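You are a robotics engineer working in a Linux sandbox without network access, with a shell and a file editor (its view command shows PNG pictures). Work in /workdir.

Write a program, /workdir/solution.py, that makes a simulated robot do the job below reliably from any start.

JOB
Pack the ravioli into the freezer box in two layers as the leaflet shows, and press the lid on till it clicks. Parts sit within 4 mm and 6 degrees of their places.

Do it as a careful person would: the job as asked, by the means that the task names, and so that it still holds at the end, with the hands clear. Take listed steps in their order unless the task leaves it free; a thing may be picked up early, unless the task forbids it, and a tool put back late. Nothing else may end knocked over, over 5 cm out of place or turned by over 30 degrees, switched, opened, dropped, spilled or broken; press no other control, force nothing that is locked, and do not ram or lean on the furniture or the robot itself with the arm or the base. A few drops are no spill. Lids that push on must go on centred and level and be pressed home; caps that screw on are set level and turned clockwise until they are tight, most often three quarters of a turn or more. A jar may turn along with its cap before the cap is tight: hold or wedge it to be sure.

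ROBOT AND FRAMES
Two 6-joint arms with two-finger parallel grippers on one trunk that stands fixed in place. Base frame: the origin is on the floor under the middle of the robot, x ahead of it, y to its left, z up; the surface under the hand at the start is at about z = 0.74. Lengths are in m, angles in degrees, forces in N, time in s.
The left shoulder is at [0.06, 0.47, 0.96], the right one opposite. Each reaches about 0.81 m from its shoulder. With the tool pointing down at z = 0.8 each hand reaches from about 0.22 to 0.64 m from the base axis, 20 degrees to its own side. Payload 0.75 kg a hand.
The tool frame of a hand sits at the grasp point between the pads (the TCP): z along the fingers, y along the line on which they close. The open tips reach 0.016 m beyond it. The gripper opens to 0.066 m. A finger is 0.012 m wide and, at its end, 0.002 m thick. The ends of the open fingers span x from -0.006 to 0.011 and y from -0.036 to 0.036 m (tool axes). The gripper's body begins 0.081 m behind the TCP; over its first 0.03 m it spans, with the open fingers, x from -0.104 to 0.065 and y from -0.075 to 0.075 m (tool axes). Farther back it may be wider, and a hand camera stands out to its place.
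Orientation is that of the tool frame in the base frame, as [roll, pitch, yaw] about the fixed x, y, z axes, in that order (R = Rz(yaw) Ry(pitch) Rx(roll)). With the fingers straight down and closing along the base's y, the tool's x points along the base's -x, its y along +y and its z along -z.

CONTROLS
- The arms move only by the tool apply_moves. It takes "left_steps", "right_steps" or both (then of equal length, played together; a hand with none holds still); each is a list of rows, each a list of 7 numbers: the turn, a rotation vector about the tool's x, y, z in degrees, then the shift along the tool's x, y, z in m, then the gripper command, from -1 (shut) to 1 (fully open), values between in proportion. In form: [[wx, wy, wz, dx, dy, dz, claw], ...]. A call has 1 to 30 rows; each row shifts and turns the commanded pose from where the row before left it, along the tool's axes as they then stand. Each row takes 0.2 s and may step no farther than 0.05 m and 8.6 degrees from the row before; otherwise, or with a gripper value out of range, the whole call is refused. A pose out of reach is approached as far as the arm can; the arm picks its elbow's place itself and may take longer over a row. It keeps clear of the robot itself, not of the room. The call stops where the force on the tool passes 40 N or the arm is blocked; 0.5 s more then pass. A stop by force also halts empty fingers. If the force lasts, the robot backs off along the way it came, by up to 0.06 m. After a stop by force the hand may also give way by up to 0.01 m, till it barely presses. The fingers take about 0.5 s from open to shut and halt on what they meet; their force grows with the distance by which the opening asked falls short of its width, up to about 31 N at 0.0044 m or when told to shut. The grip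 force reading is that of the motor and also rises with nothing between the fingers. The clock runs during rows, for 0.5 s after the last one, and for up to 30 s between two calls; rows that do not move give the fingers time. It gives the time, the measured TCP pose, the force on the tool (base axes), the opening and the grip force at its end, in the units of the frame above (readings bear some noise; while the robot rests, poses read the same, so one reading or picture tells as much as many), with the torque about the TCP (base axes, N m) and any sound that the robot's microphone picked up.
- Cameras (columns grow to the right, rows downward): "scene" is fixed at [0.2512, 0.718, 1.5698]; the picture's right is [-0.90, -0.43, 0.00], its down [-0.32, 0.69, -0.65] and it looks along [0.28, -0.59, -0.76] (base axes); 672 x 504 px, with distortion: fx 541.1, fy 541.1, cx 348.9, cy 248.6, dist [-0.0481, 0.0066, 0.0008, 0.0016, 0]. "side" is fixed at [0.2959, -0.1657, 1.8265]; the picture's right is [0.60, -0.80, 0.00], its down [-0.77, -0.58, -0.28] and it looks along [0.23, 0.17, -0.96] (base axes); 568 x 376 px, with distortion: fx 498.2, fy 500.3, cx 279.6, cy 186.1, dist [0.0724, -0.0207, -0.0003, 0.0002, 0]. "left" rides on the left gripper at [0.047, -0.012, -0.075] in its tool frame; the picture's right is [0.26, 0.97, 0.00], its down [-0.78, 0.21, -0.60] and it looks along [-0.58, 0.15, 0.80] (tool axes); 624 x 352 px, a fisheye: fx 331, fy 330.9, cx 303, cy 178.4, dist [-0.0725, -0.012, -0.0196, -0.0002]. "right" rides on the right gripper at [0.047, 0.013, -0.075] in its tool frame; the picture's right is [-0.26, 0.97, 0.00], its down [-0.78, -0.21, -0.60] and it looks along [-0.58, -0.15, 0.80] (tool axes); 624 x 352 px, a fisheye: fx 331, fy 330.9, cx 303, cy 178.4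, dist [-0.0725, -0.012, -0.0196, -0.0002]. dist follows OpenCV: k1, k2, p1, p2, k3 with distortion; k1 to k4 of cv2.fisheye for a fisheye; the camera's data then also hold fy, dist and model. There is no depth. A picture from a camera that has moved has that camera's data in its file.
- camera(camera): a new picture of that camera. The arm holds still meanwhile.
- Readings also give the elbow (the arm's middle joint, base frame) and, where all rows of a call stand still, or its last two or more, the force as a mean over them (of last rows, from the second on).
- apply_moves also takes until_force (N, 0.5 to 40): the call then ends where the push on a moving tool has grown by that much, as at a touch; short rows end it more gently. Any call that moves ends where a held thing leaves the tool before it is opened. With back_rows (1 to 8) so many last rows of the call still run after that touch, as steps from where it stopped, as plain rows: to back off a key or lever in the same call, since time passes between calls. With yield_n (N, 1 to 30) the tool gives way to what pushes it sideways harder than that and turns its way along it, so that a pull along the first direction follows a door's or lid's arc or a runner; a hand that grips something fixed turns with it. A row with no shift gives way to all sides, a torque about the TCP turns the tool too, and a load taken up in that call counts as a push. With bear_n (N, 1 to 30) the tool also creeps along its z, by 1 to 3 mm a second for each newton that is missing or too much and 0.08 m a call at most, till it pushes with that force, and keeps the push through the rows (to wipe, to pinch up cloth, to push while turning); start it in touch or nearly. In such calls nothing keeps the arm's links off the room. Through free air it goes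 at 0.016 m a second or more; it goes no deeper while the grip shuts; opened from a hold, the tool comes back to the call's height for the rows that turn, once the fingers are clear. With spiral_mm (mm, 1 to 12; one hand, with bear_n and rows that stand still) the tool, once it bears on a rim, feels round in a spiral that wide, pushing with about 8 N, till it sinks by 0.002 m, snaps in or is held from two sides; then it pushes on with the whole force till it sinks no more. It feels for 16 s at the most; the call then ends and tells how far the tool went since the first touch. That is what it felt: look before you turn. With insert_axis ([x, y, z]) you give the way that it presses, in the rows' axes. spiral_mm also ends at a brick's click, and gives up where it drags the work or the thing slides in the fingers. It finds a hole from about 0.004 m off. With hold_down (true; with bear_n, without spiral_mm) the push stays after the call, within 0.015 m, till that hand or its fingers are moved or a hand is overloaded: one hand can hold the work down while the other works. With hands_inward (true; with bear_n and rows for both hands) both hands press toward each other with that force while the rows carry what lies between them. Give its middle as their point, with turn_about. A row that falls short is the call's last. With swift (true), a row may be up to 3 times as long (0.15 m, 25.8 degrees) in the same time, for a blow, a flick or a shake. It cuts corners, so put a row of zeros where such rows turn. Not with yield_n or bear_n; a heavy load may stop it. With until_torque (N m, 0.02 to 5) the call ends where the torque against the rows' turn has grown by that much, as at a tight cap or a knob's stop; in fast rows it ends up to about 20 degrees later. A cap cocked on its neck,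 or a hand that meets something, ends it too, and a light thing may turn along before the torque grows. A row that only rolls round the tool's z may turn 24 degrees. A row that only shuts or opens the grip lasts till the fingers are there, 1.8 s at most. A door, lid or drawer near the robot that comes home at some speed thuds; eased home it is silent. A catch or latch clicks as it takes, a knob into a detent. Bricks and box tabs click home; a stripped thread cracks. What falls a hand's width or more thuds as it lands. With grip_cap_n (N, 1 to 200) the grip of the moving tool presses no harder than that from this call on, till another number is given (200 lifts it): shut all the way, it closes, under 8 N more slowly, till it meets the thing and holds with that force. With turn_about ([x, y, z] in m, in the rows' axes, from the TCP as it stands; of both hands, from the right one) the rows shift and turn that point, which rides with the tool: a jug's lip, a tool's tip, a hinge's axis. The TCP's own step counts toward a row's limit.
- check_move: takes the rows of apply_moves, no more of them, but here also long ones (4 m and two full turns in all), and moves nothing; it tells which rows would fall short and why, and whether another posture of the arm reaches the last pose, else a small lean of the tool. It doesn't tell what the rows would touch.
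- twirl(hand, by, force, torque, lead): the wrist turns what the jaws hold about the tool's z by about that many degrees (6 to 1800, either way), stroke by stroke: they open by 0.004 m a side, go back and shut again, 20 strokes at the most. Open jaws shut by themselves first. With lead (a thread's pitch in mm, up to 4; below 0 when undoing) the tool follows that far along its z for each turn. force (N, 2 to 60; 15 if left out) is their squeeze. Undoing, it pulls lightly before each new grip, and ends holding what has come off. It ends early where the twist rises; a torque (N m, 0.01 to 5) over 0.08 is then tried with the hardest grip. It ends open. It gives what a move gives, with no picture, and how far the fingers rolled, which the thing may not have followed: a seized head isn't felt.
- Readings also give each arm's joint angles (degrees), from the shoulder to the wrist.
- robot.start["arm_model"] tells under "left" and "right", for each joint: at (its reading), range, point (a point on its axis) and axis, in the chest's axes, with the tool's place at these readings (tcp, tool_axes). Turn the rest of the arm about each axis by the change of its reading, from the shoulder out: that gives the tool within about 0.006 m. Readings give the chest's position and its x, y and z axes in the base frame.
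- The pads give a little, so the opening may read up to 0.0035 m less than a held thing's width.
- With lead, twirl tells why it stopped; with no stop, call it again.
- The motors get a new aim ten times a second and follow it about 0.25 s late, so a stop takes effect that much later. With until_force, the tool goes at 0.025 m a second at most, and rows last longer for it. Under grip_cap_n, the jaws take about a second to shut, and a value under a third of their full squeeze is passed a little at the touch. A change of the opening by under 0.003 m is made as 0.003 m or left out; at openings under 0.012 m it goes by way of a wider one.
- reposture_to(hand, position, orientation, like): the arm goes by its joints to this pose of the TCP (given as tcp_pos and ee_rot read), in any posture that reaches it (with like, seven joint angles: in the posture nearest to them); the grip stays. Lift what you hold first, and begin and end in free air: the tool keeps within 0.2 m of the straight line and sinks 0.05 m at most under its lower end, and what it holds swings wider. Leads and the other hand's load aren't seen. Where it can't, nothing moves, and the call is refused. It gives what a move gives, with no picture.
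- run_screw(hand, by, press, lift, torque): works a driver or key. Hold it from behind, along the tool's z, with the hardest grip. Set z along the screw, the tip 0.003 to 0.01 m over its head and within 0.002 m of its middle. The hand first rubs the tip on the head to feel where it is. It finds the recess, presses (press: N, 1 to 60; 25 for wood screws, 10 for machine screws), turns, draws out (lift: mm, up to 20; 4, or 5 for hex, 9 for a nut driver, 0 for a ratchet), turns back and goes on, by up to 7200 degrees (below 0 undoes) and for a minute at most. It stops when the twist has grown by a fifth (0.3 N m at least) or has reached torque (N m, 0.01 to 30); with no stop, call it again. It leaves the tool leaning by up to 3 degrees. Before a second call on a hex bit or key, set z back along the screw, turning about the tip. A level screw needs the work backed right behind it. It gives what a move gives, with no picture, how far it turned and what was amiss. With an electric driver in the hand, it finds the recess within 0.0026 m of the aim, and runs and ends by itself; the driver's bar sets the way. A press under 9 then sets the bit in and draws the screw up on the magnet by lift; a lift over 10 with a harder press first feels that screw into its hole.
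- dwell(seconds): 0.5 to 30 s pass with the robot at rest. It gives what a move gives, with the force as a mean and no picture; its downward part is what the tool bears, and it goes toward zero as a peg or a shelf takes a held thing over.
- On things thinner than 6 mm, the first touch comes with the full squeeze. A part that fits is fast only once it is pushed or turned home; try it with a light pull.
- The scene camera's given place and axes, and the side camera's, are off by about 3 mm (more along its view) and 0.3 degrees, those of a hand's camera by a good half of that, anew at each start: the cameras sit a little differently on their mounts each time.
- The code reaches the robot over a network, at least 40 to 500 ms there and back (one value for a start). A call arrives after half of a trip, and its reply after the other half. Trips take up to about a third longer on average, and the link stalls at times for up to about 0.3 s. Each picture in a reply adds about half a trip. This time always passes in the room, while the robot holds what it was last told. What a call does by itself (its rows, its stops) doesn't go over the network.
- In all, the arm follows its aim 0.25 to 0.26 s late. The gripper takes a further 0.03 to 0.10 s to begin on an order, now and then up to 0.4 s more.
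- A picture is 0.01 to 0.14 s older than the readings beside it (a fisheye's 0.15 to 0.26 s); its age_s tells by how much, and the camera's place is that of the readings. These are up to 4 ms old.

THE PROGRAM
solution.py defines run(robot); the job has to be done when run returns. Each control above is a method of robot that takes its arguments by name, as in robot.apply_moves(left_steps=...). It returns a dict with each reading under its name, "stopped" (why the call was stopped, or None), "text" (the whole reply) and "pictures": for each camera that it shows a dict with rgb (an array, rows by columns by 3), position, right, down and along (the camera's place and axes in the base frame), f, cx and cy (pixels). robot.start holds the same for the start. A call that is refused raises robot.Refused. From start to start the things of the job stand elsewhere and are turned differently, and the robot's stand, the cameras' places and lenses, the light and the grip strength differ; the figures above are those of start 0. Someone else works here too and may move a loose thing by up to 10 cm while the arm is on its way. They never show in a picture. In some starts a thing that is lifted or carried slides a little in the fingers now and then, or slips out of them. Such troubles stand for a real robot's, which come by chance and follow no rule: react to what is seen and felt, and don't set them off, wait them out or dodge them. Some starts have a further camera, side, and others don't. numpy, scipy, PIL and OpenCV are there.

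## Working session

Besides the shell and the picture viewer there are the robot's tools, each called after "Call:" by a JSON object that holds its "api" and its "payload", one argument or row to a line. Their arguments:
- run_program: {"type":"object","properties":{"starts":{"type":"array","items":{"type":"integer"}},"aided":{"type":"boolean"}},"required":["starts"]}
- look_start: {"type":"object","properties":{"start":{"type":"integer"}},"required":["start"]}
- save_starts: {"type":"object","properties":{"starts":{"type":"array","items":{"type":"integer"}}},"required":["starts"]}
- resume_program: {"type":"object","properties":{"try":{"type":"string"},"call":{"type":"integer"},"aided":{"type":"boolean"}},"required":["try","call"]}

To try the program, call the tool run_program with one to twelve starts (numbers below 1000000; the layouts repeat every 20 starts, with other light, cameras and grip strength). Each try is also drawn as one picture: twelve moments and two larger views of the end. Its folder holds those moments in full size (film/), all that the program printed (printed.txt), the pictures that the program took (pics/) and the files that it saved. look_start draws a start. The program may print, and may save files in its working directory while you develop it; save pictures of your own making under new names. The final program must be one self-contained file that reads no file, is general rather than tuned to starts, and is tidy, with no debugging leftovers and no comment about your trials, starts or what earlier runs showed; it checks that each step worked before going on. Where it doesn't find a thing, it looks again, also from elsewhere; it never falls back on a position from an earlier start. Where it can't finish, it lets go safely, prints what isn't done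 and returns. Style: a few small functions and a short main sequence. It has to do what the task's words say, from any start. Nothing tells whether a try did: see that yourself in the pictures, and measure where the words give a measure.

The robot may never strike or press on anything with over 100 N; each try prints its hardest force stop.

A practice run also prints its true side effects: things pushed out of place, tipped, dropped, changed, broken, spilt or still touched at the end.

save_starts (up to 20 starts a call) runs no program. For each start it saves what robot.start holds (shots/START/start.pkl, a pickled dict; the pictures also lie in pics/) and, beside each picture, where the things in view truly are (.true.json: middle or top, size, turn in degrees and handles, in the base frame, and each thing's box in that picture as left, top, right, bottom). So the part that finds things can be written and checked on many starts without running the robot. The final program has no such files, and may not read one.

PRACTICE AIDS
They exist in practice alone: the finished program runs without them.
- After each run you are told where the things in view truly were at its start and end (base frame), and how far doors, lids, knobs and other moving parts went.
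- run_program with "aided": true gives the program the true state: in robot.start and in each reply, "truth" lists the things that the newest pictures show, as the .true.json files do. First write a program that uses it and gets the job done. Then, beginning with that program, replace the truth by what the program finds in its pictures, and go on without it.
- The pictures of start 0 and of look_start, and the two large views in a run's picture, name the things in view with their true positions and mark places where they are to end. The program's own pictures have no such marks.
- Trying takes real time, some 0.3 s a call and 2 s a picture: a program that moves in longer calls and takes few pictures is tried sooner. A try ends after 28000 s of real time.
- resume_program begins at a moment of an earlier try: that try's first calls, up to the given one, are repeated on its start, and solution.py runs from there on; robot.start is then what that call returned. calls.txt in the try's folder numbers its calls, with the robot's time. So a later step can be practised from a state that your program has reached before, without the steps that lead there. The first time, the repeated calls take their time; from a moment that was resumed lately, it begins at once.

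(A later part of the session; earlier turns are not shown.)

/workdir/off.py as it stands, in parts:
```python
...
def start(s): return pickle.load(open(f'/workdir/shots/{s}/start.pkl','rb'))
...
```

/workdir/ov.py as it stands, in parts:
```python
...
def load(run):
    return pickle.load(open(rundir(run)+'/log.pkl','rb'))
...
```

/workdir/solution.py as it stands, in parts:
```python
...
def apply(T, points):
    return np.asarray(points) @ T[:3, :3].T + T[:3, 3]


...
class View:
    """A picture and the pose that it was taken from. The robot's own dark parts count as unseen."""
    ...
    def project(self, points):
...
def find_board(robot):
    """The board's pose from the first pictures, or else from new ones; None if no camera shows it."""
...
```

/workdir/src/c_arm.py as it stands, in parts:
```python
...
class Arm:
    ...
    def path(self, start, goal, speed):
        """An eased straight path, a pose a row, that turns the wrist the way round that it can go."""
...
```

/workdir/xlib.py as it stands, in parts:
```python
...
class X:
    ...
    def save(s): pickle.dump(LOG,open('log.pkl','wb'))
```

```bash
cd /workdir && sed -n 780,1145p solution.py
```

```text
        arm.travel(raised(goal, 0.02))
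    else:
        arm.move(raised(arm.pose, height), raised(goal, height), speed=0.07)
    arm.move(goal, speed=0.025, until_force=12)
    let_go(arm)


# ---------------------------------------------------------------- the steps of the job

FLOOR, SHELF_REST, SHELF_FLOOR, LID_REST, RIM = 0.004, 0.026, 0.029, 0.047, 0.054  # heights in the box
LEAN = -17  # leaning back like this, the fingers fit into a cell
LEANS = range(0, 46, 5)  # leaning forward, they reach farther


def park_lid(arm, lid):
    """Lay the lid on the table beside the board, which frees the wood in front of the right arm."""
    rests = [arm.board @ frame((-0.03, -0.545, TABLE_Z - BOARD_Z), yaw) for yaw in (0, 180)]
    if not arm.load:
        find(arm, lid)
        pick(arm, lid, rib_grasps(0.014), rests)
    set_down(arm, easiest(arm, [(0, [rest @ inv(arm.held)], rest) for rest in rests]))


def bring_box(arm, box):
    """Carry the box by a wall to where the right hand reaches all of its cells."""
    goals = [arm.board @ frame((0.072, -0.295, 0), yaw) for yaw in (90, 270)]
    grasps = [(0.3 * cost + abs(grasp[0, 3]) / 0.06, frame(yaw=wall) @ frame((0, half, 0)) @ grasp)
              for wall, half, most in ((0, 0.065, 0.06), (180, 0.065, 0.06), (90, 0.095, 0.035), (270, 0.095, 0.035))
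              for cost, grasp in rib_grasps(0.034, np.linspace(-most, most, 5), range(-15, 26, 5))]
    if not arm.load:
        find(arm, box)
        pick(arm, box, grasps, goals)
    goal = easiest(arm, [(half_turns(box.pose, goal), [goal @ inv(arm.held)], goal) for goal in goals])
    set_down(arm, goal, 0.04)
    find(arm, box)
    if norm((goal - box.pose)[:2, 3]) > 0.025:
        raise Trouble("the box did not arrive")


def take(arm, part, grasps):
    """Have a part in hand so that the hand also reaches its place. Gives that place, either way round."""
    box, places = part.box, [part.place @ frame(yaw=yaw) for yaw in (0, 180)]
    if not arm.load:
        pick(arm, part, grasps, [box.pose @ place for place in places])
        lift(arm)
    if arm.blinkered:
        find(arm, box, again=False)
    hands, now = [box.pose @ place @ inv(arm.held) for place in places], arm.twist(arm.pose)
    return easiest(arm, [(abs(arm.twist(hand) - now) / 360, [hand], place) for hand, place in zip(hands, places)])


def lower(arm, *goals, margin=0.004, speed=0.02, **options):
    """Go slowly down through the poses, and feel that nothing holds the part up."""
    arm.move(*goals, speed=speed, **options)
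    if (arm.pose - goals[-1])[2, 3] > margin:
        raise Trouble(f"the {arm.load.shape.name} does not go down")


def release(arm, part, room, rise):
    """Leave a part in its place, and see that it sits right. A miss is allowed for next time."""
    let_go(arm, room, rise)
    part.seen = True
    look_at(arm, part.box, part)
    if part.shape.thin:  # its height only shows from the side
        overlook(arm, part)
        look_at(arm, part.box, part)
    if not part.is_home():
        part.drift = np.clip(part.drift + 0.6 * part.misfit[:3, 3] * (1, 1, 0), -0.002, 0.002)
        part.tolerance = min(part.tolerance + 0.0003, TOLERANCE)
        raise Trouble(f"the {part.shape.name} is off its place")


def draw_closer(arm, divider):
    """Take a short divider by its near end and slide it along its stand."""
    pick(arm, divider, rib_grasps(0.013, (-0.05,), range(20, 41, 5)))
    end = np.sign(apply(inv(divider.pose), arm.pose[:3, 3])[0])
    arm.move(frame(0.044 * end * divider.pose[:3, 0]) @ arm.pose, speed=0.02)
    let_go(arm)
    look_at(arm, divider)


def fit_divider(arm, divider):
    """Lower a divider slantwise into the box, turn it in line with its guides, and slide it down them."""
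    box, grasps = divider.box, rib_grasps(0.012)
    if divider.shape is SHORT:  # the fingers must fit between the long divider and the wall
        grasps = [grasp for lean in range(0, 31, 5) for grasp in rib_grasps(0.012, [lean / 5000 - 0.02], [lean])]
    if not arm.load:
        find(arm, divider)
        if divider.is_home():
            return
        if not reaches(arm, divider, grasps):
            draw_closer(arm, divider)
    slot = take(arm, divider, grasps)
    slants = [frame(yaw=side * (18 if divider.shape is LONG else 24)) for side in (1, -1)]

    def aim(height, change=np.eye(4)):
        return raised(slot @ change, height) @ inv(arm.held)

    slant = easiest(arm, [(0, [box.pose @ aim(0.06, slant)], slant) for slant in slants])
    approach(arm, box, frame(-0.06 * np.cross(aim(0)[:3, 1], UP)) @ aim(0.07))
    approach(arm, box, aim(0.06, slant))
    arm.ease(box.pose @ aim(0.055, slant), 0.002)
    arm.move(box.pose @ aim(0.034, slant), box.pose @ aim(0.032), speed=0.04)
    look_at(arm, box)
    arm.ease(box.pose @ aim(0.026))
    lower(arm, box.pose @ aim(0), margin=0.009, until_force=12)  # it may have slid down in the fingers, unseen
    release(arm, divider, 0.012, 0.07)


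def dome_grasps(raviolo, leans, cost=lambda hand: 0):
    """Costs and poses of the hand on a raviolo's dome, with the tips' lower corners clear of its flange."""
    hands = [hand_at(raviolo.pose[:3, 3] + UP * max(0.0075, 0.0038 + lean / 8000), heading, lean)
             for heading, lean in product(range(0, 360, 10), leans)]
    return [(cost(hand), inv(raviolo.base) @ hand) for hand in hands]


def resting(arm, place, heading, lean):
    """The pose of the hand that has the lowest edge of the held raviolo at the height of a place."""
    hand = hand_at((0, 0, 0), heading, lean)
    return frame(place - (hand @ arm.held)[:3, 3] + UP * 0.023 * norm((hand @ arm.held)[:2, 2])) @ hand


def stock(arm):
    """The middle of the left half of the board, where the ravioli lie."""
    return arm.board @ frame((0.03, 0.31, 0))


def stand_by(arm):
    survey(arm, stock(arm), 0, 0.23)


def ferry(arm, raviolo, relay):
    """Bring a raviolo from the left half of the board to the place that both hands reach."""
    outward = bearing(relay - arm.shoulder)

    def awkward(hand):  # at the board's edge, both fingers should be equally far from it
        depths = np.clip([inset(arm, hand @ frame((0, side, 0))) for side in (-0.035, 0.035)], -0.02, 0.02)
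        lean = np.degrees(np.arcsin(-hand[2, 0]))
        return (abs(depths[0] - depths[1]) / 0.01 + abs(lean / 17 - 1) + abs(arm.twist(hand)) / 90
                + 2 * arm.strain(hand_at(relay, outward, lean)))

    if not arm.load:
        find(arm, raviolo)
        grasps = dome_grasps(raviolo, LEANS, lambda hand: abs(hand[2, 0] + 0.45) + abs(arm.twist(hand)) / 20)
        approach(arm, raviolo, raised(choose_grasp(arm, raviolo, grasps), 0.07) @ frame((0.02, 0, 0)))
        pick(arm, raviolo, dome_grasps(raviolo, LEANS, awkward))
        lift(arm)
    hands = [resting(arm, relay + UP * 0.002, outward + swing, lean)
             for swing, lean in product((-15, 0, 15), range(0, 46, 3))]
    goal = easiest(arm, [(6 * norm((hand @ arm.held)[:2, 2]), [hand], hand) for hand in hands])
    arm.travel(raised(goal, 0.02))
    arm.move(goal, speed=0.04)
    let_go(arm, 0.02, 0.04)
    stand_by(arm)


def cell_heading(arm, box, cell):
    """The heading, in the box's frame, at which a hand that leans back is clear of a cell's walls."""
    corner = abs(cell[0]) > 0.031
    inward, swings = bearing(-np.sign(cell) * (corner, 1, 0)), range(-9, 10, 3) if corner else range(-30, 31, 5)
    return inward + easiest(arm, [(abs(swing) / 18, [box.pose @ hand_at(cell, inward + swing, LEAN)], swing)
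                                  for swing in swings])


def cell_grasp(arm, raviolo):
    """A grasp on a raviolo that lies in a cell: high, and drawn towards the cell's middle, to clear its walls."""
    box = raviolo.box
    x, y, z = place = apply(inv(box.pose), raviolo.pose[:3, 3])
    cell = np.array((0.062 * round(x / 0.062), 0.032 * np.sign(y), z))
    tips = place + np.clip(0.7 * (cell - place), -0.003, 0.003) + UP * max(0.0075, raviolo.place[2, 3] + 0.011 - z)
    return inv(raviolo.base) @ box.pose @ hand_at(tips, cell_heading(arm, box, cell), LEAN)


def lay_raviolo(arm, raviolo):
    """Put a raviolo into its cell. It is let go just above the floor, so that the fingers don't drag its flange."""
    box, cell = raviolo.box, raviolo.place[:3, 3] - raviolo.drift
    heading = cell_heading(arm, box, cell)

    def aim(height):
        return resting(arm, cell + UP * height, heading, LEAN)

    if not arm.load:
        grasps = dome_grasps(raviolo, [LEAN], lambda hand: half_turns(hand, box.pose @ hand_at(cell, heading)) / 2)
        pick(arm, raviolo, [(0, cell_grasp(arm, raviolo))] if raviolo.inside(raviolo.pose) else grasps)
        lift(arm)
    approach(arm, box, aim(0.062 - cell[2]))
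    arm.move(box.pose @ aim(0.024), speed=0.04)
    arm.ease(box.pose @ aim(0.0037))
    release(arm, raviolo, 0.007, 0.065)


def relay_place(left, right):
    """A place on the board that both hands reach, as far behind the dividers' stands as they easily do."""
    def reach(spot):
        return max(norm(spot - left.shoulder), norm(spot - right.shoulder) + 0.045)

    lines = [apply(left.board, [(x, y, 0) for y in np.linspace(-0.1, 0.06, 17)]) for x in (-0.02, -0.03, -0.04)]
    spots = [min(line, key=reach) for line in lines]
    return next((spot for spot in spots if reach(spot) < 0.68), spots[-1])


def pack_raviolo(left, right, raviolo):
    """Fetch a raviolo with the left hand, unless the right one has it within reach, and lay it."""
    def beyond():
        return not reaches(right, raviolo, dome_grasps(raviolo, [LEAN]))

    if not (left.load or right.load or beyond()):
        find(right, raviolo)
        if raviolo.is_home():
            return
    if left.load or not right.load and beyond():
        survey(right, raviolo.box.pose)
        ferry(left, raviolo, relay_place(left, right))
        raviolo.put(raviolo.pose, right)
    lay_raviolo(right, raviolo)


def nestle(arm, place, side, depth):
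    """Dip a corner of the held part past the box's rim, inside (side 1) or outside (-1), draw it against the walls
    and level it. Gives the part's place as the walls have shown it, with the hand's pull on them eased."""
    corner = np.sign(apply(inv(place), arm.shoulder)) * (1, 1, 0)
    pivot, rim = corner * arm.load.shape.size / 2, RIM - arm.load.place[2, 3]

    def aim(height, pull, tilt):
        tilted = frame(pivot + side * pull * corner, R=turn(tilt * np.cross(UP, corner) * np.radians((7, 5, 0))))
        return raised(place @ tilted @ frame(-pivot), rim + height) @ inv(arm.held)

    arm.travel(aim(0.02, -0.004, 1))
    look(arm)
    arm.ease(aim(0.005, -0.004, 1), 0.002, 3)
    lower(arm, aim(-depth, -0.004, 1), until_force=12)
    lower(arm, aim(-depth, 0.002, 1), aim(-depth, 0.0055, 0), speed=0.008)
    return frame((*(arm.pose @ arm.held)[:2, 3], place[2, 3]), R=place[:3, :3]) @ frame(-0.0015 * side * corner)


def fit_shelf(arm, shelf):
    """Lower the shelf onto the dividers. White on white, it is checked by how deep it goes."""
    if shelf.packed:
        return
    if not arm.load:
        find(arm, shelf)
    place = take(arm, shelf, rib_grasps(0.011))
    goal = nestle(arm, shelf.box.pose @ place, 1, 0.009) @ inv(arm.held)
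    lower(arm, raised(goal, 0.008), until_force=12)
    arm.ease(raised(goal, 0.005), tries=2)
    lower(arm, goal, until_force=12)
    shelf.packed = True
    let_go(arm, 0.012, 0.09)
    look_at(arm, shelf.box)


def close_lid(arm, lid):
    """Set the lid on the box and press it till it clicks."""
    if "snap" in arm.heard:
        return
    if not arm.load:
        find(arm, lid)
    place = take(arm, lid, rib_grasps(0.014, leans=(-5, 0, 5)))
    goal = nestle(arm, lid.box.pose @ place, -1, 0.0055) @ inv(arm.held)
    arm.move(raised(goal, -0.002), speed=0.02, until_force=6)
    for force in (17, 21, 26):
        if "snap" not in arm.heard:
            press(arm, force)
    press(arm, 2)
    if "snap" not in arm.heard:
        raise Trouble("the lid did not click")
    let_go(arm, 0.02, 0.1)


def press(arm, force):
    """Bear down, along the line on which the soft shoulder and elbow give way, so that the hand doesn't skid."""
    soft = arm.forward(arm.joints)[1][:3, 1:3]
    axis = -soft @ soft[2] @ arm.pose[:3, :3]
    arm.send(np.zeros((15, 6)), bear_n=force, insert_axis=[float(v) for v in axis / norm(axis)])


# ---------------------------------------------------------------- the job

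ATTEMPTS = 8  # at each step


def plan(left, right):
    """The box, and the steps in their order, each as (what it is, function, arguments).

    The places on the board only tell where the search for each thing begins.
    """
    def on_board(x, y):
        return right.board @ frame((x, y, 0), 90)

    def layer(height, length, width, middle, corners):
        ravioli = [Part(RAVIOLI[corners if x else middle], stock(left), box, frame((x, y, height)), 0.3)
                   for x, y in product((0, length, -length), (-width, width))]
        return [(raviolo.shape.name, pack_raviolo, left, right, raviolo) for raviolo in ravioli]

    box = Thing(right, BOX, on_board(0.04, 0))
    lid = Part(LID, on_board(0.06, -0.26), box, frame(UP * LID_REST))
    shelf = Part(SHELF, on_board(-0.07, -0.26), box, frame(UP * SHELF_REST))
    dividers = [Part(LONG, on_board(-0.125, 0), box, frame(UP * FLOOR), 0.025),
                *(Part(SHORT, on_board(-0.08, side * 0.078), box, frame((side * 0.031, 0, FLOOR), 90), 0.025)
                  for side in (-1, 1))]
    return box, [("room for the hands", stand_by, left),
                 ("room for the box", park_lid, right, lid),
                 ("box", bring_box, right, box),
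                 *((divider.shape.name, fit_divider, right, divider) for divider in dividers),
                 *layer(FLOOR, 0.062, 0.032, "orange", "orange"),
                 ("shelf", fit_shelf, right, shelf),
                 *layer(SHELF_FLOOR, 0.0613, 0.0312, "pink", "green"),
                 ("lid", close_lid, right, lid)]


def rise(arm):
    """Get a hand up and clear, and open it if it is empty."""
    height = max(CLEAR_Z - arm.pose[2, 3], 0.002)
    if arm.load:
        arm.move(raised(arm.pose, height), speed=0.05)
    elif arm.claw < 1 or height > 0.02:
        let_go(arm, 0.005, height)


def regroup(left, right, box):
    """After a trouble: get the hands out of each other's way, and see where the box is."""
    rise(left)
    rise(right)
    if not left.load:
        stand_by(left)
    if right.load is not box:
        with suppress(Trouble):  # a fallen part may hide it
            find(right, box)


def attempt(arms, box, step, *arguments):
    """Do a step, starting it again after each trouble. Tells whether it got done."""
    for again in range(ATTEMPTS):
        try:
            if again:
                regroup(*arms, box)
            step(*arguments)
            return True
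        except (Trouble, np.linalg.LinAlgError) as trouble:
            print(trouble)
    return False


def give_up(arm):
    """Put back what a hand holds, and get the hand clear."""
    with suppress(Trouble):
        if arm.load:
            set_down(arm, arm.load.pose)
    with suppress(Trouble):
        let_go(arm, 0.005)


def run(robot):
    board = find_board(robot)
    if board is None:
        print("Nothing is done: the board with the things was not found.")
        return
    arms = Arm(robot, "left", board), Arm(robot, "right", board)
    box, steps = plan(*arms)
    for index, (name, *step) in enumerate(steps):
        if not attempt(arms, box, *step):
            for arm in arms:
                give_up(arm)
            print("Not done:", ", ".join(name for name, *_ in steps[index:]))
            return
    print("The box is packed and its lid has clicked.")
```

```bash
cd /workdir && ls runs/031_start212 && python3 -c "
from PIL import Image, ImageDraw
import glob
ims=[]
for s in range(212,224):
    im=Image.open(f'runs/031_start{s}/film.png').convert('RGB')
    if s==212: print(im.size)
    c=im.crop((50,600,590,1000)); ImageDraw.Draw(c).text((5,5),str(s),fill=(255,0,0)); ims.append(c)
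W,H=ims[0].size
m=Image.new('RGB',(W*4,H*3))
for i,c in enumerate(ims): m.paste(c,((i%4)*W,(i//4)*H))
m.save('/tmp/m031.png'); print(m.size)
"
```

```text
calls.txt
film
film.png
pics
printed.txt
solution.py
(1280, 1000)
(2160, 1200)
```

View /tmp/m031.png

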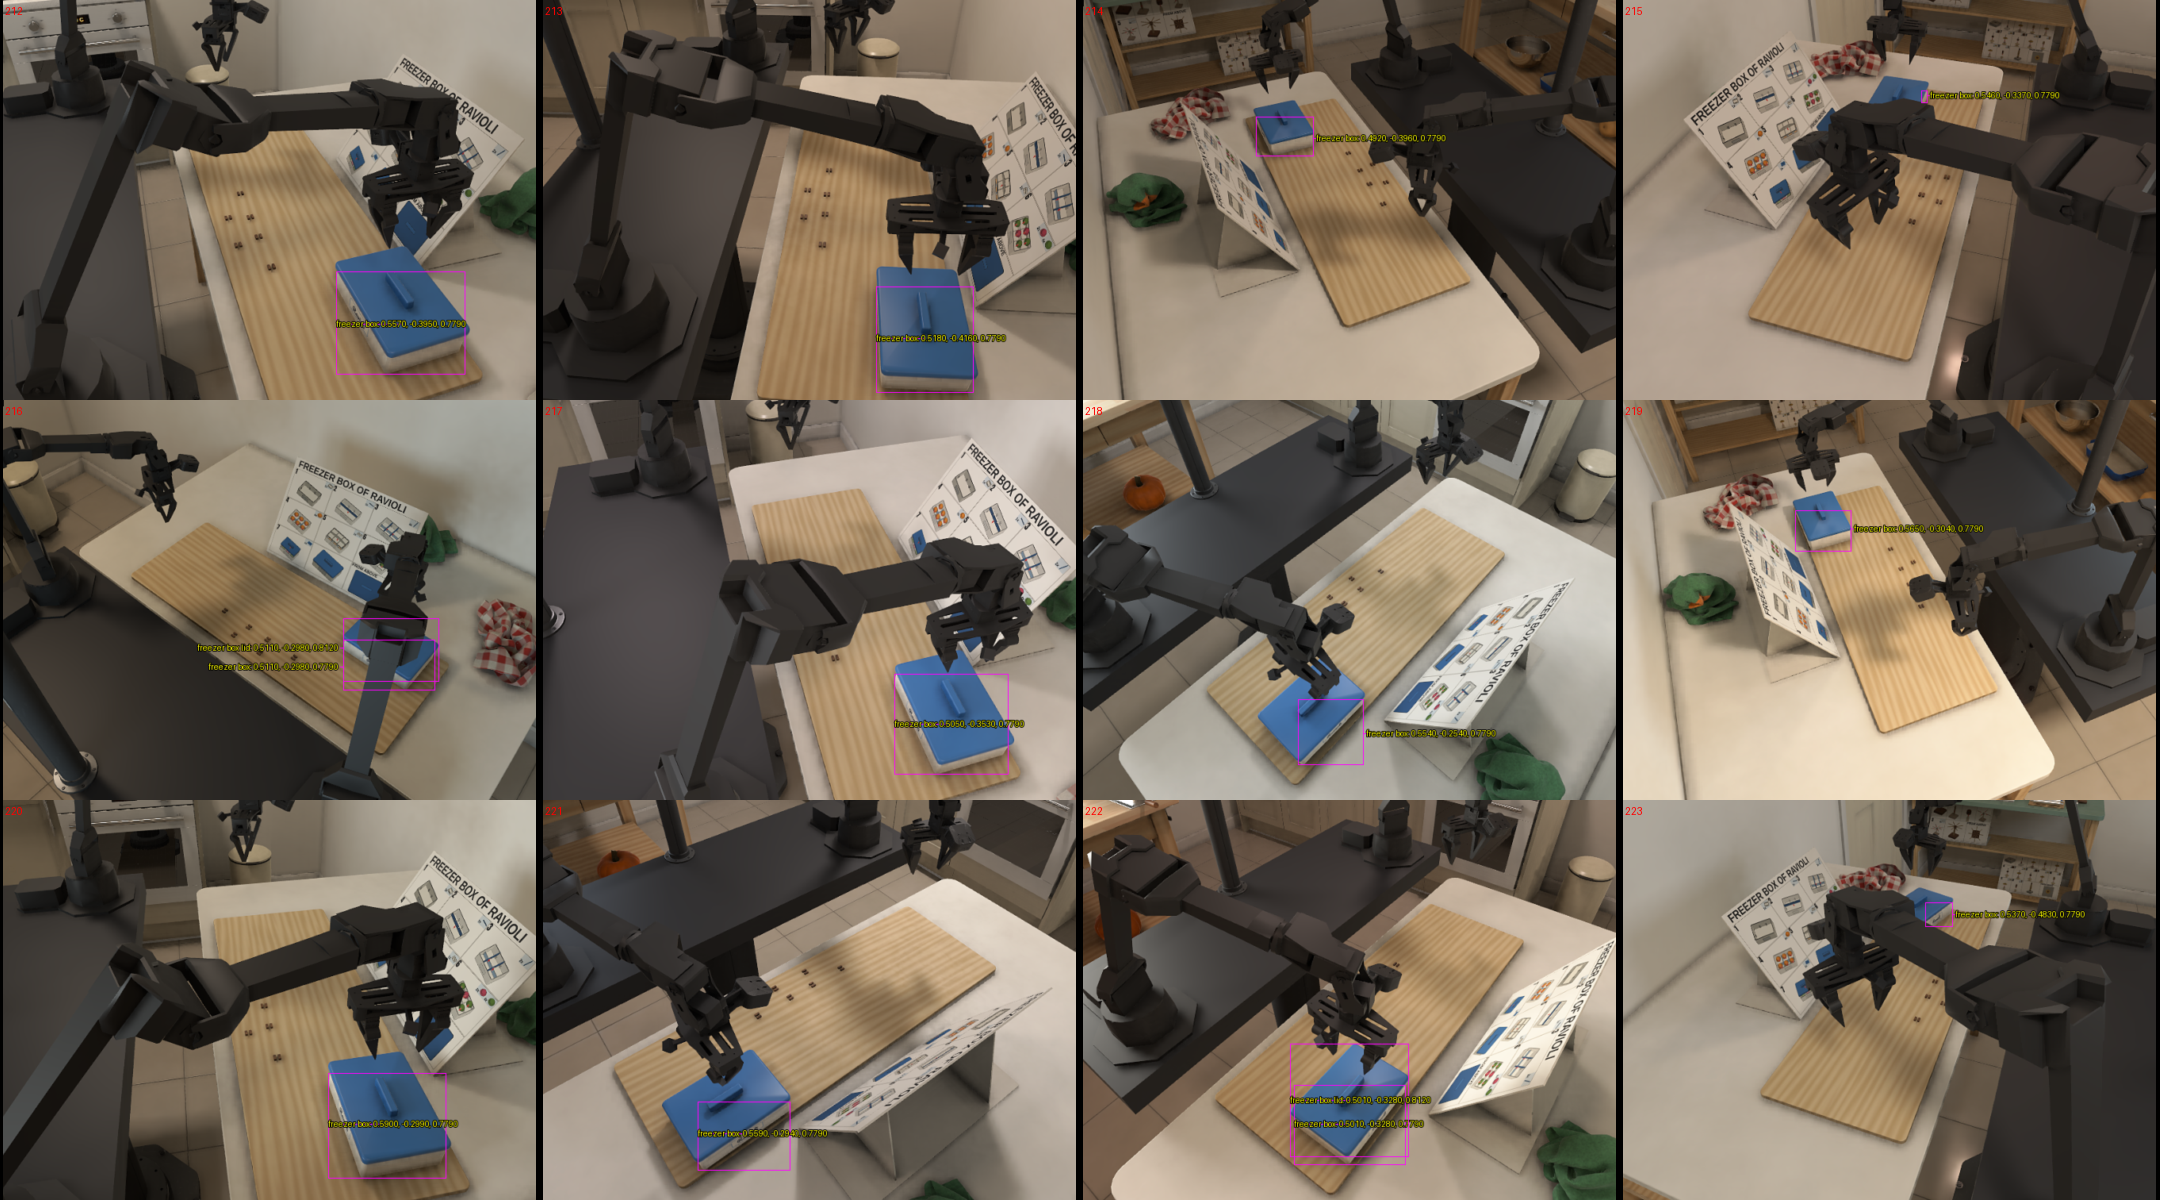

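```bash
cd /workdir && ls start0/pics && ls | head -120 && cat runs/031_start223/printed.txt && cat end031.txt | head -30
```

```text
000_left.json
000_left.png
000_right.json
000_right.png
000_scene.json
000_scene.png
000_side.json
000_side.png
S.pkl
__pycache__
cam.py
chk.py
dev.py
e.py
e2.py
e3.py
e5.py
ed.py
end028.txt
end031.txt
fin.py
final.sh
head.txt
inj.py
kin.py
lay.py
mk.sh
mont.py
off.py
old
ov.py
ov2.py
pics
plot.py
runs
rv.py
seg.sh
shots
solution.py
src
start0
t1.py
t10.py
t11.py
t12.py
t13.py
t14.py
t15.py
t16.py
t17.py
t18.py
t19.py
t2.py
t20.py
t21.py
t22.py
t23.py
t24.py
t25.py
t26.py
t27.py
t28.py
t29.py
t3.py
t30.py
t31.py
t32.py
t33.py
t34.py
t35.py
t36.py
t37.py
t38.py
t39.py
t4.py
t40.py
t41.py
t42.py
t43.py
t44.py
t45.py
t46.py
t47.py
t48.py
t49.py
t5.py
t50.py
t51.py
t52.py
t53.py
t54.py
t55.py
t56.py
t57.py
t58.py
t59.py
t6.py
t60.py
t61.py
t62.py
t7.py
t8.py
t9.py
tr.py
v
vis.py
x1.py
x2.py
x3.py
xlib.py
the short divider does not go down
the short divider does not go down
the short divider does not go down
the short divider does not go down
the orange raviolo slipped out of the fingers
the orange raviolo slipped out of the fingers
The box is packed and its lid has clicked.
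212:B 557 -395 779 -90;L 557 -395 767 -90;S 557 -364 767 -180;S 557 -426 767 -180;H 556 -395 791 -90;o 525 -395 765;o 525 -458 765;o 524 -332 765;o 589 -332 765;o 588 -396 765;o 589 -457 765;g 587 -333 790;p 588 -394 790;g 525 -334 790;g 525 -456 790;p 526 -394 790
213:B 518 -416 779 -89;L 517 -415 767 -89;S 517 -385 767 -179;S 518 -447 767 -179;H 517 -415 791 -89;o 487 -478 765;o 484 -353 765;o 549 -417 765;o 485 -415 765;o 550 -478 765;o 549 -353 765;g 548 -355 790;p 486 -416 790;g 486 -355 790;p 548 -416 790;g 487 -478 790
214:B 492 -396 779 -91;L 492 -396 767 -91;S 492 -365 767 179;S 491 -427 767 179;H 491 -396 791 -91;o 459 -459 765;o 460 -396 765;o 524 -334 765;o 523 -397 765;o 460 -334 765;g 521 -458 790;p 522 -396 790;g 461 -335 790;g 523 -334 790;p 460 -395 790;g 459 -456 790
215:B 546 -337 779 90;L 545 -338 767 -90;S 545 -369 767 -180;H 546 -338 791 -90;o 576 -275 765;o 514 -275 765;o 578 -337 765;o 578 -400 765;o 514 -339 765;o 514 -401 765;g 577 -398 790;p 577 -336 790;g 514 -400 790;g 574 -275 790;p 514 -339 790;g 513 -277 790
216:B 511 -298 779 -91;L 511 -298 767 -91;S 512 -267 767 179;S 511 -329 767 179;H 510 -298 791 -91;o 478 -296 765;o 477 -360 765;o 541 -362 765;o 479 -235 765;o 543 -299 765;o 543 -237 765;g 479 -359 790;p 541 -300 790;g 541 -359 790;g 480 -237 790;D 511 -298 812 89
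217:B 505 -353 779 91;L 504 -353 767 -89;S 504 -322 767 -179;S 505 -385 767 -180;H 504 -353 791 -90;o 471 -417 765;o 536 -291 765;o 471 -354 765;o 471 -291 765;o 537 -354 765;o 537 -418 765;g 537 -414 790;p 536 -354 790;g 472 -293 790;g 474 -417 790;p 472 -353 790
218:B 554 -254 779 -91;L 554 -254 767 -92;S 555 -223 767 179;S 552 -285 767 179;H 553 -255 791 -91;o 587 -191 765;o 584 -256 765;o 585 -316 765;o 524 -191 765;o 519 -313 765;o 521 -253 765;g 585 -195 790;p 522 -252 790;g 523 -192 790;g 520 -313 790;p 584 -255 790
219:B 565 -304 779 -89;L 565 -304 767 -89;S 564 -273 767 -179;S 565 -335 767 -179;H 565 -304 791 -89;o 598 -366 765;o 531 -241 765;o 597 -303 765;o 532 -367 765;o 596 -240 765;o 530 -304 765;g 533 -366 790;p 596 -302 790;g 594 -241 790;g 531 -243 790;p 532 -304 790
220:B 590 -299 779 -90;L 589 -299 767 -90;S 590 -268 767 180;S 589 -330 767 180;H 590 -300 791 90;o 558 -298 765;o 621 -361 765;o 555 -237 765;o 557 -361 765;o 622 -236 765;o 623 -298 765;g 619 -359 790;p 618 -299 790;g 620 -239 790;g 559 -360 790;p 558 -299 790
221:B 559 -294 779 90;L 558 -294 767 -90;S 558 -263 767 180;S 558 -325 767 180;H 559 -294 791 -90;o 592 -294 765;o 591 -356 765;o 591 -231 765;o 526 -358 765;o 527 -232 765;o 525 -295 765;g 590 -355 790;p 527 -295 790;g 589 -232 790;g 527 -357 790;p 591 -294 790
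222:B 501 -328 779 90;L 501 -328 767 -90;S 500 -297 767 180;S 500 -359 767 180;H 499 -329 791 -90;o 469 -391 765;o 466 -329 765;o 532 -391 765;o 532 -329 765;o 532 -265 765;p 532 -327 790;g 468 -268 790;g 470 -389 790;p 469 -328 790;g 532 -388 790;D 501 -328 812 90
223:B 537 -483 779 73;L 537 -484 767 -107;S 545 -454 767 163;S 527 -513 767 -17;H 537 -483 791 -106;o 487 -535 765;o 566 -494 765;o 505 -474 765;o 523 -414 765;o 550 -553 765;o 584 -433 765;g 488 -534 790;p 506 -476 790;g 582 -435 790;g 523 -417 790;p 566 -493 790
```

View /workdir/start0/pics/000_scene.png

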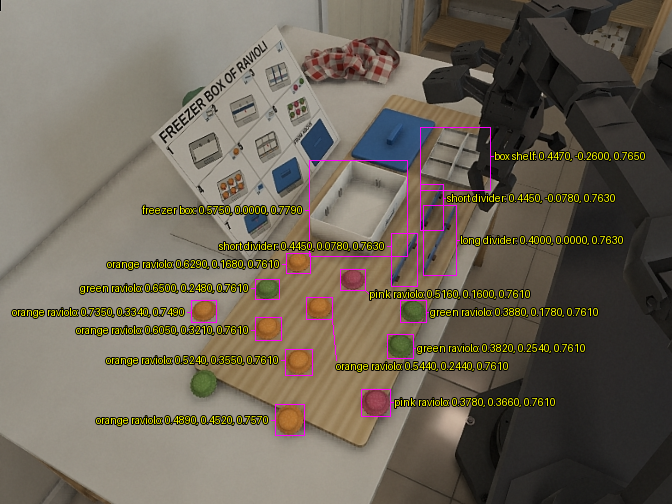

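```bash
cd /workdir && ls shots | tr '\n' ' ' && ls shots/* | head -8 && ls shots/$(ls shots | head -1)/pics && python3 - <<'E'
import json,glob,collections,os
for d in sorted(glob.glob('shots/*'),key=lambda s:int(s.split('/')[1]) if s.split('/')[1].isdigit() else -1)[:20]:
    S={}
    for f in glob.glob(d+'/**/*.true.json',recursive=True):
        j=json.load(open(f))
        j=j if isinstance(j,list) else j.get('things',j)
        for t in j:
            S[(t['name'],tuple(t.get('middle') or t.get('top')))]=1
    print(d,dict(collections.Counter(k[0] for k in S if 'rav' in k[0])))
E
```

```text
0 1 10 11 12 13 14 15 16 17 18 19 2 3 4 5 6 7 8 9 shots/0:
pics
start.pkl

shots/1:
pics
start.pkl

000_left.json
000_left.png
000_left.true.json
000_right.json
000_right.png
000_right.true.json
000_scene.json
000_scene.png
000_scene.true.json
000_side.json
000_side.png
000_side.true.jsonTraceback (most recent call last):
  File "<stdin>", line 8, in <module>
TypeError: 'NoneType' object is not iterable
```

```bash
cd /workdir && head -c 600 shots/0/pics/000_scene.true.json; echo; python3 - <<'E'
import json,glob,collections,os,pickle,numpy as np,cv2
from PIL import Image, ImageDraw
import solution as s
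tiles=[]
for k in range(20):
    st=pickle.load(open(f'shots/{k}/start.pkl','rb'))
    class R: start=st
    R.camera=lambda camera: st
    b=s.find_board(R)
    v=s.View(st['pictures']['scene'])
    # the leaflet stands behind the board; crop its neighbourhood
    pts=s.apply(b,[(x,y,z) for x in (0.17,0.32) for y in (-0.2,0.2) for z in (-0.01,0.27)])
    px=v.project(pts); lo=np.maximum(px.min(0),0).astype(int); hi=px.max(0).astype(int)
    im=Image.fromarray(st['pictures']['scene']['rgb']).crop((*lo,*hi)).resize((400,400),Image.LANCZOS)
    ImageDraw.Draw(im).text((4,4),str(k),fill=(255,0,0)); tiles.append(im)
m=Image.new('RGB',(2000,1600))
for i,t in enumerate(tiles): m.paste(t,((i%5)*400,(i//5)*400))
m.save('/tmp/leaf.png')
E
```

```text
{"time_s": 0.0, "things": [{"name": "freezer box", "centre": [0.575, 0.0, 0.779], "size": [0.192, 0.132, 0.054], "yaw": -90.0, "tilt": 0, "foot_top_z": [0.752, 0.806], "box": [309, 160, 407, 256]}, {"name": "long divider", "centre": [0.4, 0.0, 0.763], "size": [0.184, 0.003, 0.022], "yaw": -90.0, "tilt": 0, "foot_top_z": [0.752, 0.774], "box": [423, 205, 456, 275]}, {"name": "short divider", "centre": [0.445, 0.078, 0.763], "size": [0.124, 0.003, 0.022], "yaw": -90.0, "tilt": 0, "foot_top_z": [0.752, 0.774], "box": [391, 233, 417, 286]}, {"name": "short divider", "centre": [0.445, -0.078, 0.763
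```

View /tmp/leaf.png

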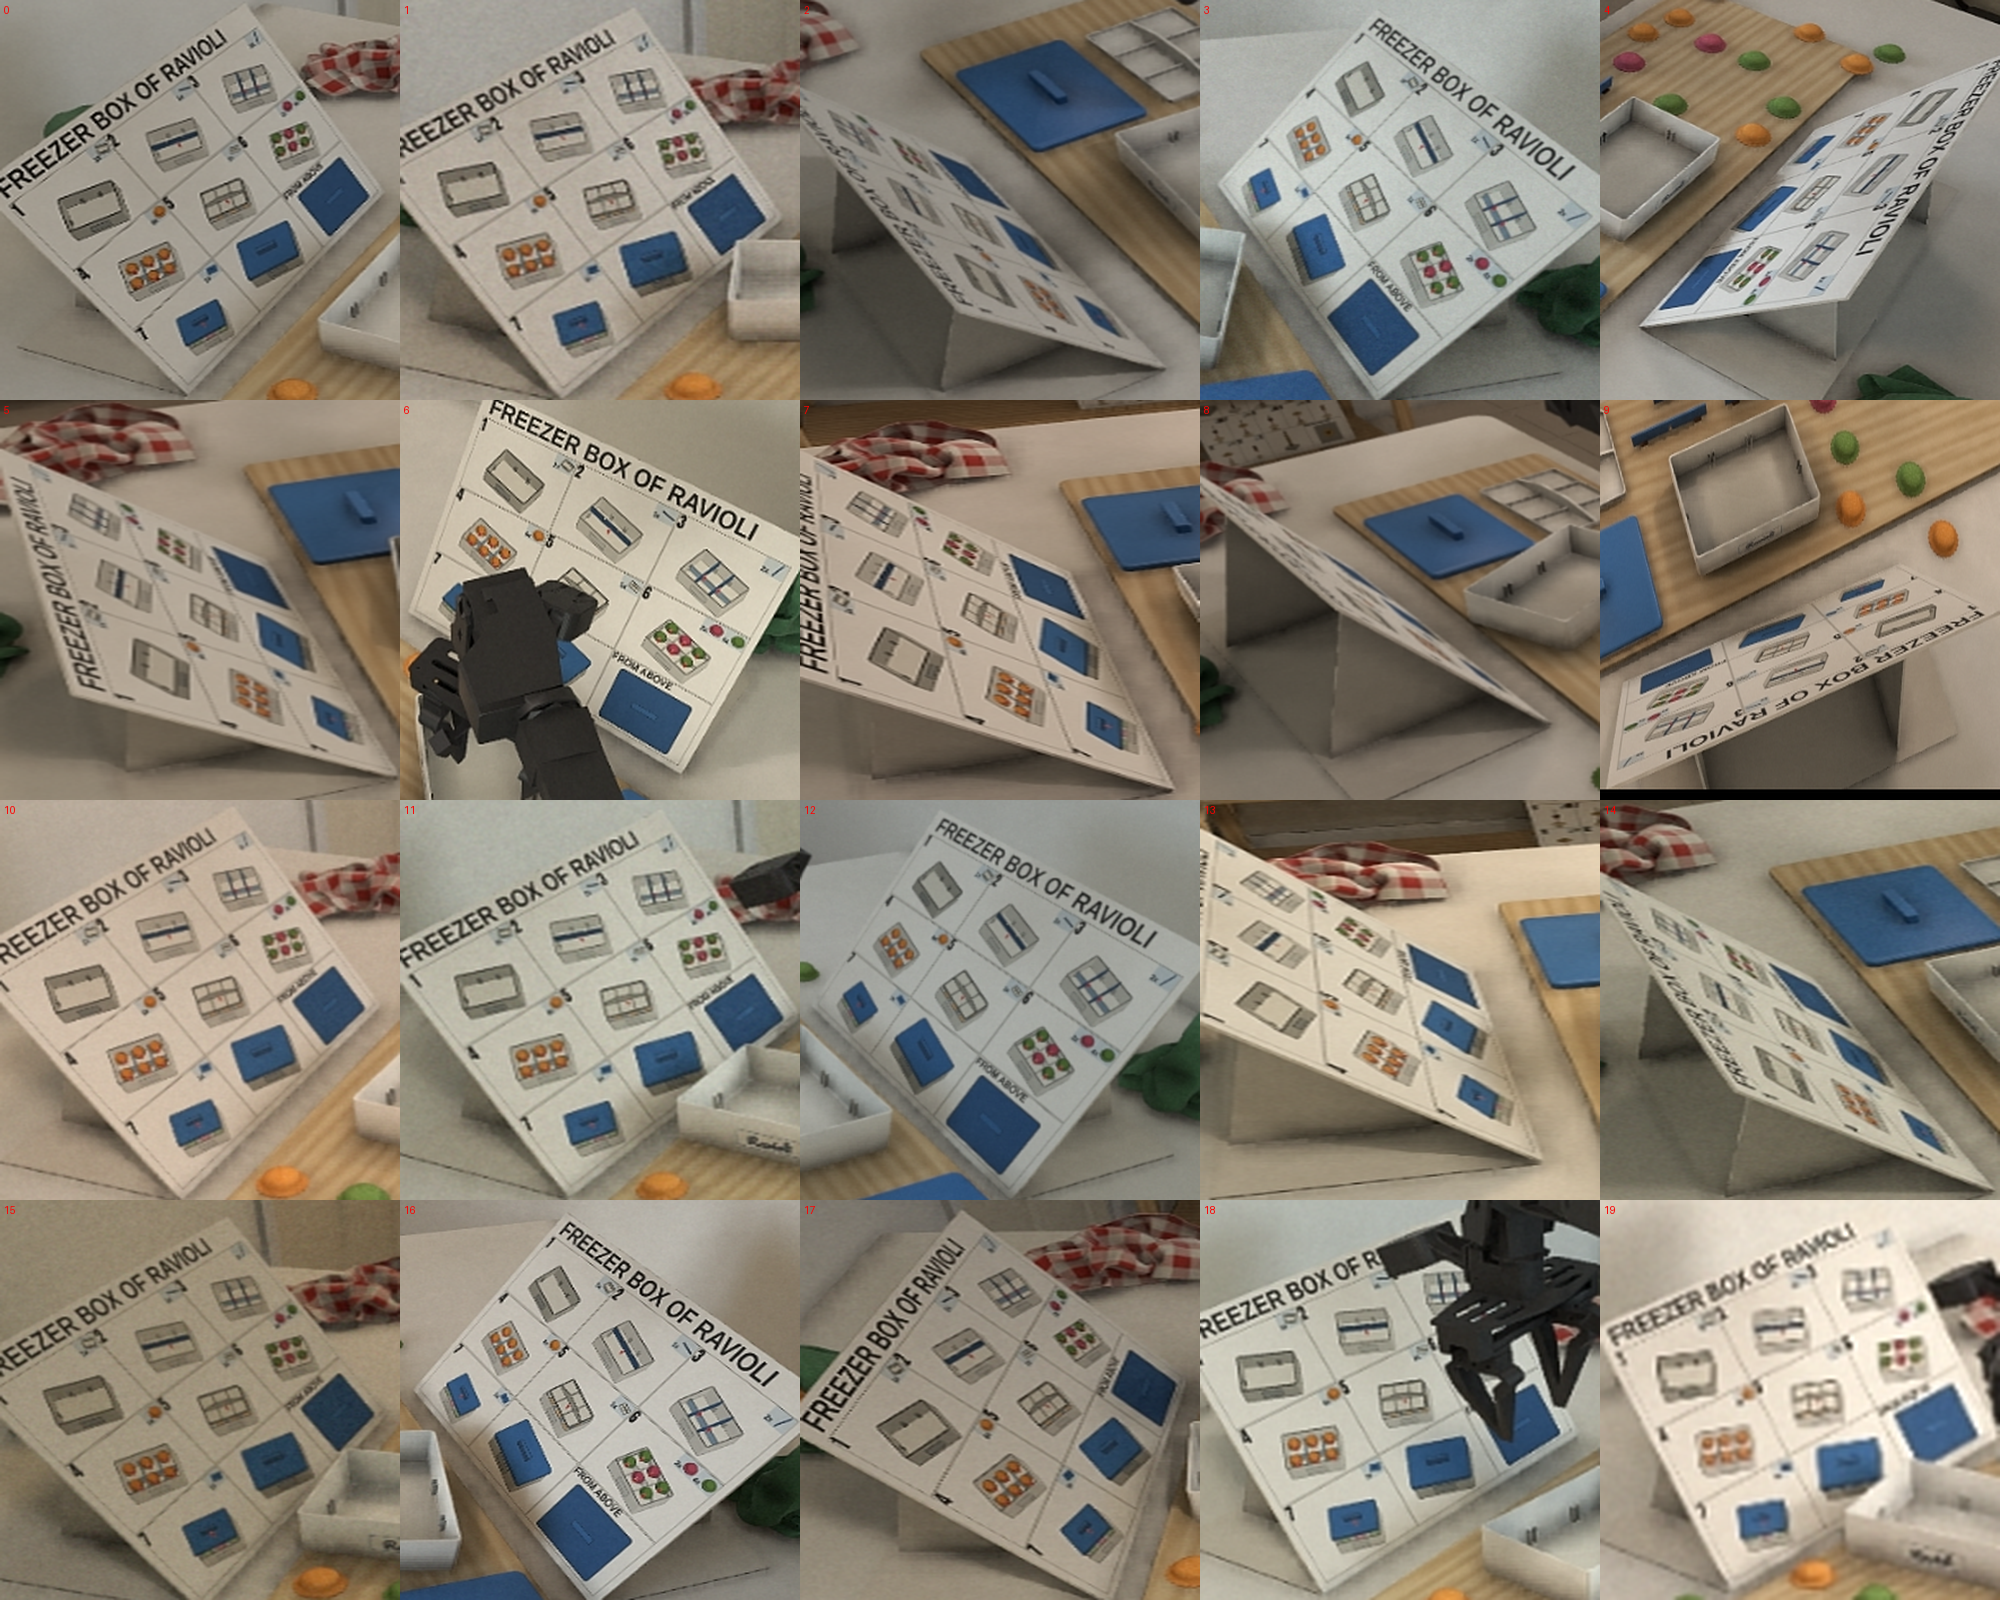

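```bash
cd /workdir && sed -n 92,182p runs/031_start223/calls.txt | cut -c1-170; ls runs/031_start223/pics | grep png | tr '\n' ' ' | cut -c1-1500; cat runs/033_start223/solution.py
```

```text
92 160.9 s camera
93 162.3 s apply_moves
94 163.7 s apply_moves
95 165.3 s apply_moves
96 165.7 s camera
97 171.1 s apply_moves
98 171.4 s camera
99 174.2 s apply_moves
100 174.6 s camera
101 175.7 s apply_moves
102 179.7 s apply_moves
103 180.1 s camera
104 181.6 s apply_moves
105 182.3 s apply_moves
106 184.3 s apply_moves
107 186.7 s apply_moves
108 187.5 s apply_moves
109 188.7 s apply_moves
110 189.1 s camera
111 190.9 s apply_moves
112 191.3 s camera
113 194.2 s apply_moves
114 194.5 s camera
115 195.8 s apply_moves
116 199.8 s apply_moves
117 200.2 s camera
118 201.5 s apply_moves
119 202.3 s apply_moves
120 203.1 s apply_moves
121 204.0 s apply_moves
122 204.8 s apply_moves
123 205.6 s apply_moves
124 207.8 s apply_moves
125 210.0 s apply_moves
126 210.8 s apply_moves
127 212.0 s apply_moves
128 212.4 s camera
129 214.2 s apply_moves
130 214.6 s camera
131 217.4 s apply_moves
132 217.8 s camera
133 218.9 s apply_moves
134 219.7 s apply_moves
135 220.5 s apply_moves
136 221.3 s apply_moves
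137 225.4 s apply_moves
138 225.8 s camera
139 227.0 s apply_moves
140 227.8 s apply_moves
141 228.6 s apply_moves
142 229.4 s apply_moves
143 231.8 s apply_moves
144 234.0 s apply_moves
145 234.8 s apply_moves
146 236.0 s apply_moves
147 236.4 s camera
148 238.3 s apply_moves
149 238.7 s camera
150 241.5 s apply_moves
151 241.8 s camera
152 243.0 s apply_moves
153 247.0 s apply_moves
154 247.4 s camera
155 248.9 s apply_moves
156 249.7 s apply_moves
157 250.5 s apply_moves
158 252.7 s apply_moves
159 254.8 s apply_moves
160 255.6 s apply_moves
161 257.1 s apply_moves
162 257.4 s camera
163 259.5 s apply_moves
164 259.9 s camera
165 262.6 s apply_moves
166 263.0 s camera
167 264.2 s apply_moves
168 268.2 s apply_moves
169 268.6 s camera
170 269.7 s apply_moves
171 270.5 s apply_moves
172 271.3 s apply_moves
173 273.9 s apply_moves
174 274.9 s apply_moves
175 276.9 s apply_moves
176 278.3 s apply_moves
177 278.6 s camera
178 282.5 s apply_moves
179 282.9 s camera
180 285.9 s apply_moves
181 286.7 s apply_moves
182 287.1 s camera
000_left.png 000_right.png 000_scene.png 000_side.png 003_right.png 006_right.png 009_right.png 023_right.png 025_right.png 027_right.png 040_right.png 042_right.png 045_right.png 047_right.png 052_right.png 055_right.png 057_right.png 061_right.png 072_right.png 075_right.png 077_right.png 080_right.png 082_right.png 089_right.png 092_right.png 094_right.png 098_right.png 106_right.png 108_right.png 111_right.png 113_right.png 115_right.png 120_right.png 123_right.png 125_right.png 128_right.png 136_right.png 139_right.png 141_right.png 144_right.png 156_right.png 159_right.png 161_right.png 168_right.png 177_right.png 180_right.png 182_right.png 185_right.png 194_right.png 196_right.png 198_right.png 202_right.png 210_right.png 213_right.png 216_left.png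 218_left.png 220_left.png 222_left.png 225_left.png 228_left.png 232_left.png 242_right.png 245_right.png 251_right.png 260_right.png 262_right.png 264_right.png 267_right.png 273_right.png 275_right.png 281_right.png 286_left.png 288_left.png 290_left.png 293_left.png 299_left.png 307_right.png 311_right.png 315_right.png 317_right.png 325_right.png 329_left.png 331_left.png 333_left.png 335_left.png 338_left.png 343_left.png 353_right.png 356_right.png 361_right.png 365_right.png 371_right.png 376_left.png 378_left.png 380_left.png 383_left.png 387_left.png 396_right.png 399_right.png 403_right.png 405_right.png 411_right.png 415_left.png 417_left.png 419_left.png 422_left.png 427_left.png 437_right.png 440_right.png 450_
def run(robot):
    print(robot.start['right_tcp_pos'], robot.start['right_ee_rot'], robot.start['right_force'])
    for cam in ('right','side'):
        for t in robot.camera(camera=cam)['truth']:
            if 'divider' in t['name'] or t['name']=='freezer box': print(cam,t['name'],t['centre'],t['yaw'],t['tilt'],t['foot_top_z'])
```

```bash
cd /workdir && python3 - <<'E'
import glob,os
from PIL import Image, ImageDraw
calls=[int(l.split()[0]) for l in open('runs/031_start223/calls.txt') if l.strip().endswith('camera')]
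pics=sorted([p for p in glob.glob('runs/031_start223/pics/*.png') if not os.path.basename(p).startswith('000')],key=lambda p:int(os.path.basename(p).split('_')[0]))
mp=dict(zip(calls,pics))
sel=[100,103,110,117,128,138,154,169,177]
m=None
for i,c in enumerate(sel):
    im=Image.open(mp[c]).convert('RGB'); W,H=im.size
    if m is None: m=Image.new('RGB',(W*3,H*3))
    ImageDraw.Draw(im).text((4,4),f'{c} {os.path.basename(mp[c])}',fill=(255,0,0)); m.paste(im,((i%3)*W,(i//3)*H))
m.save('/tmp/a.png'); print(m.size)
E
```

```text
(1872, 1056)
```

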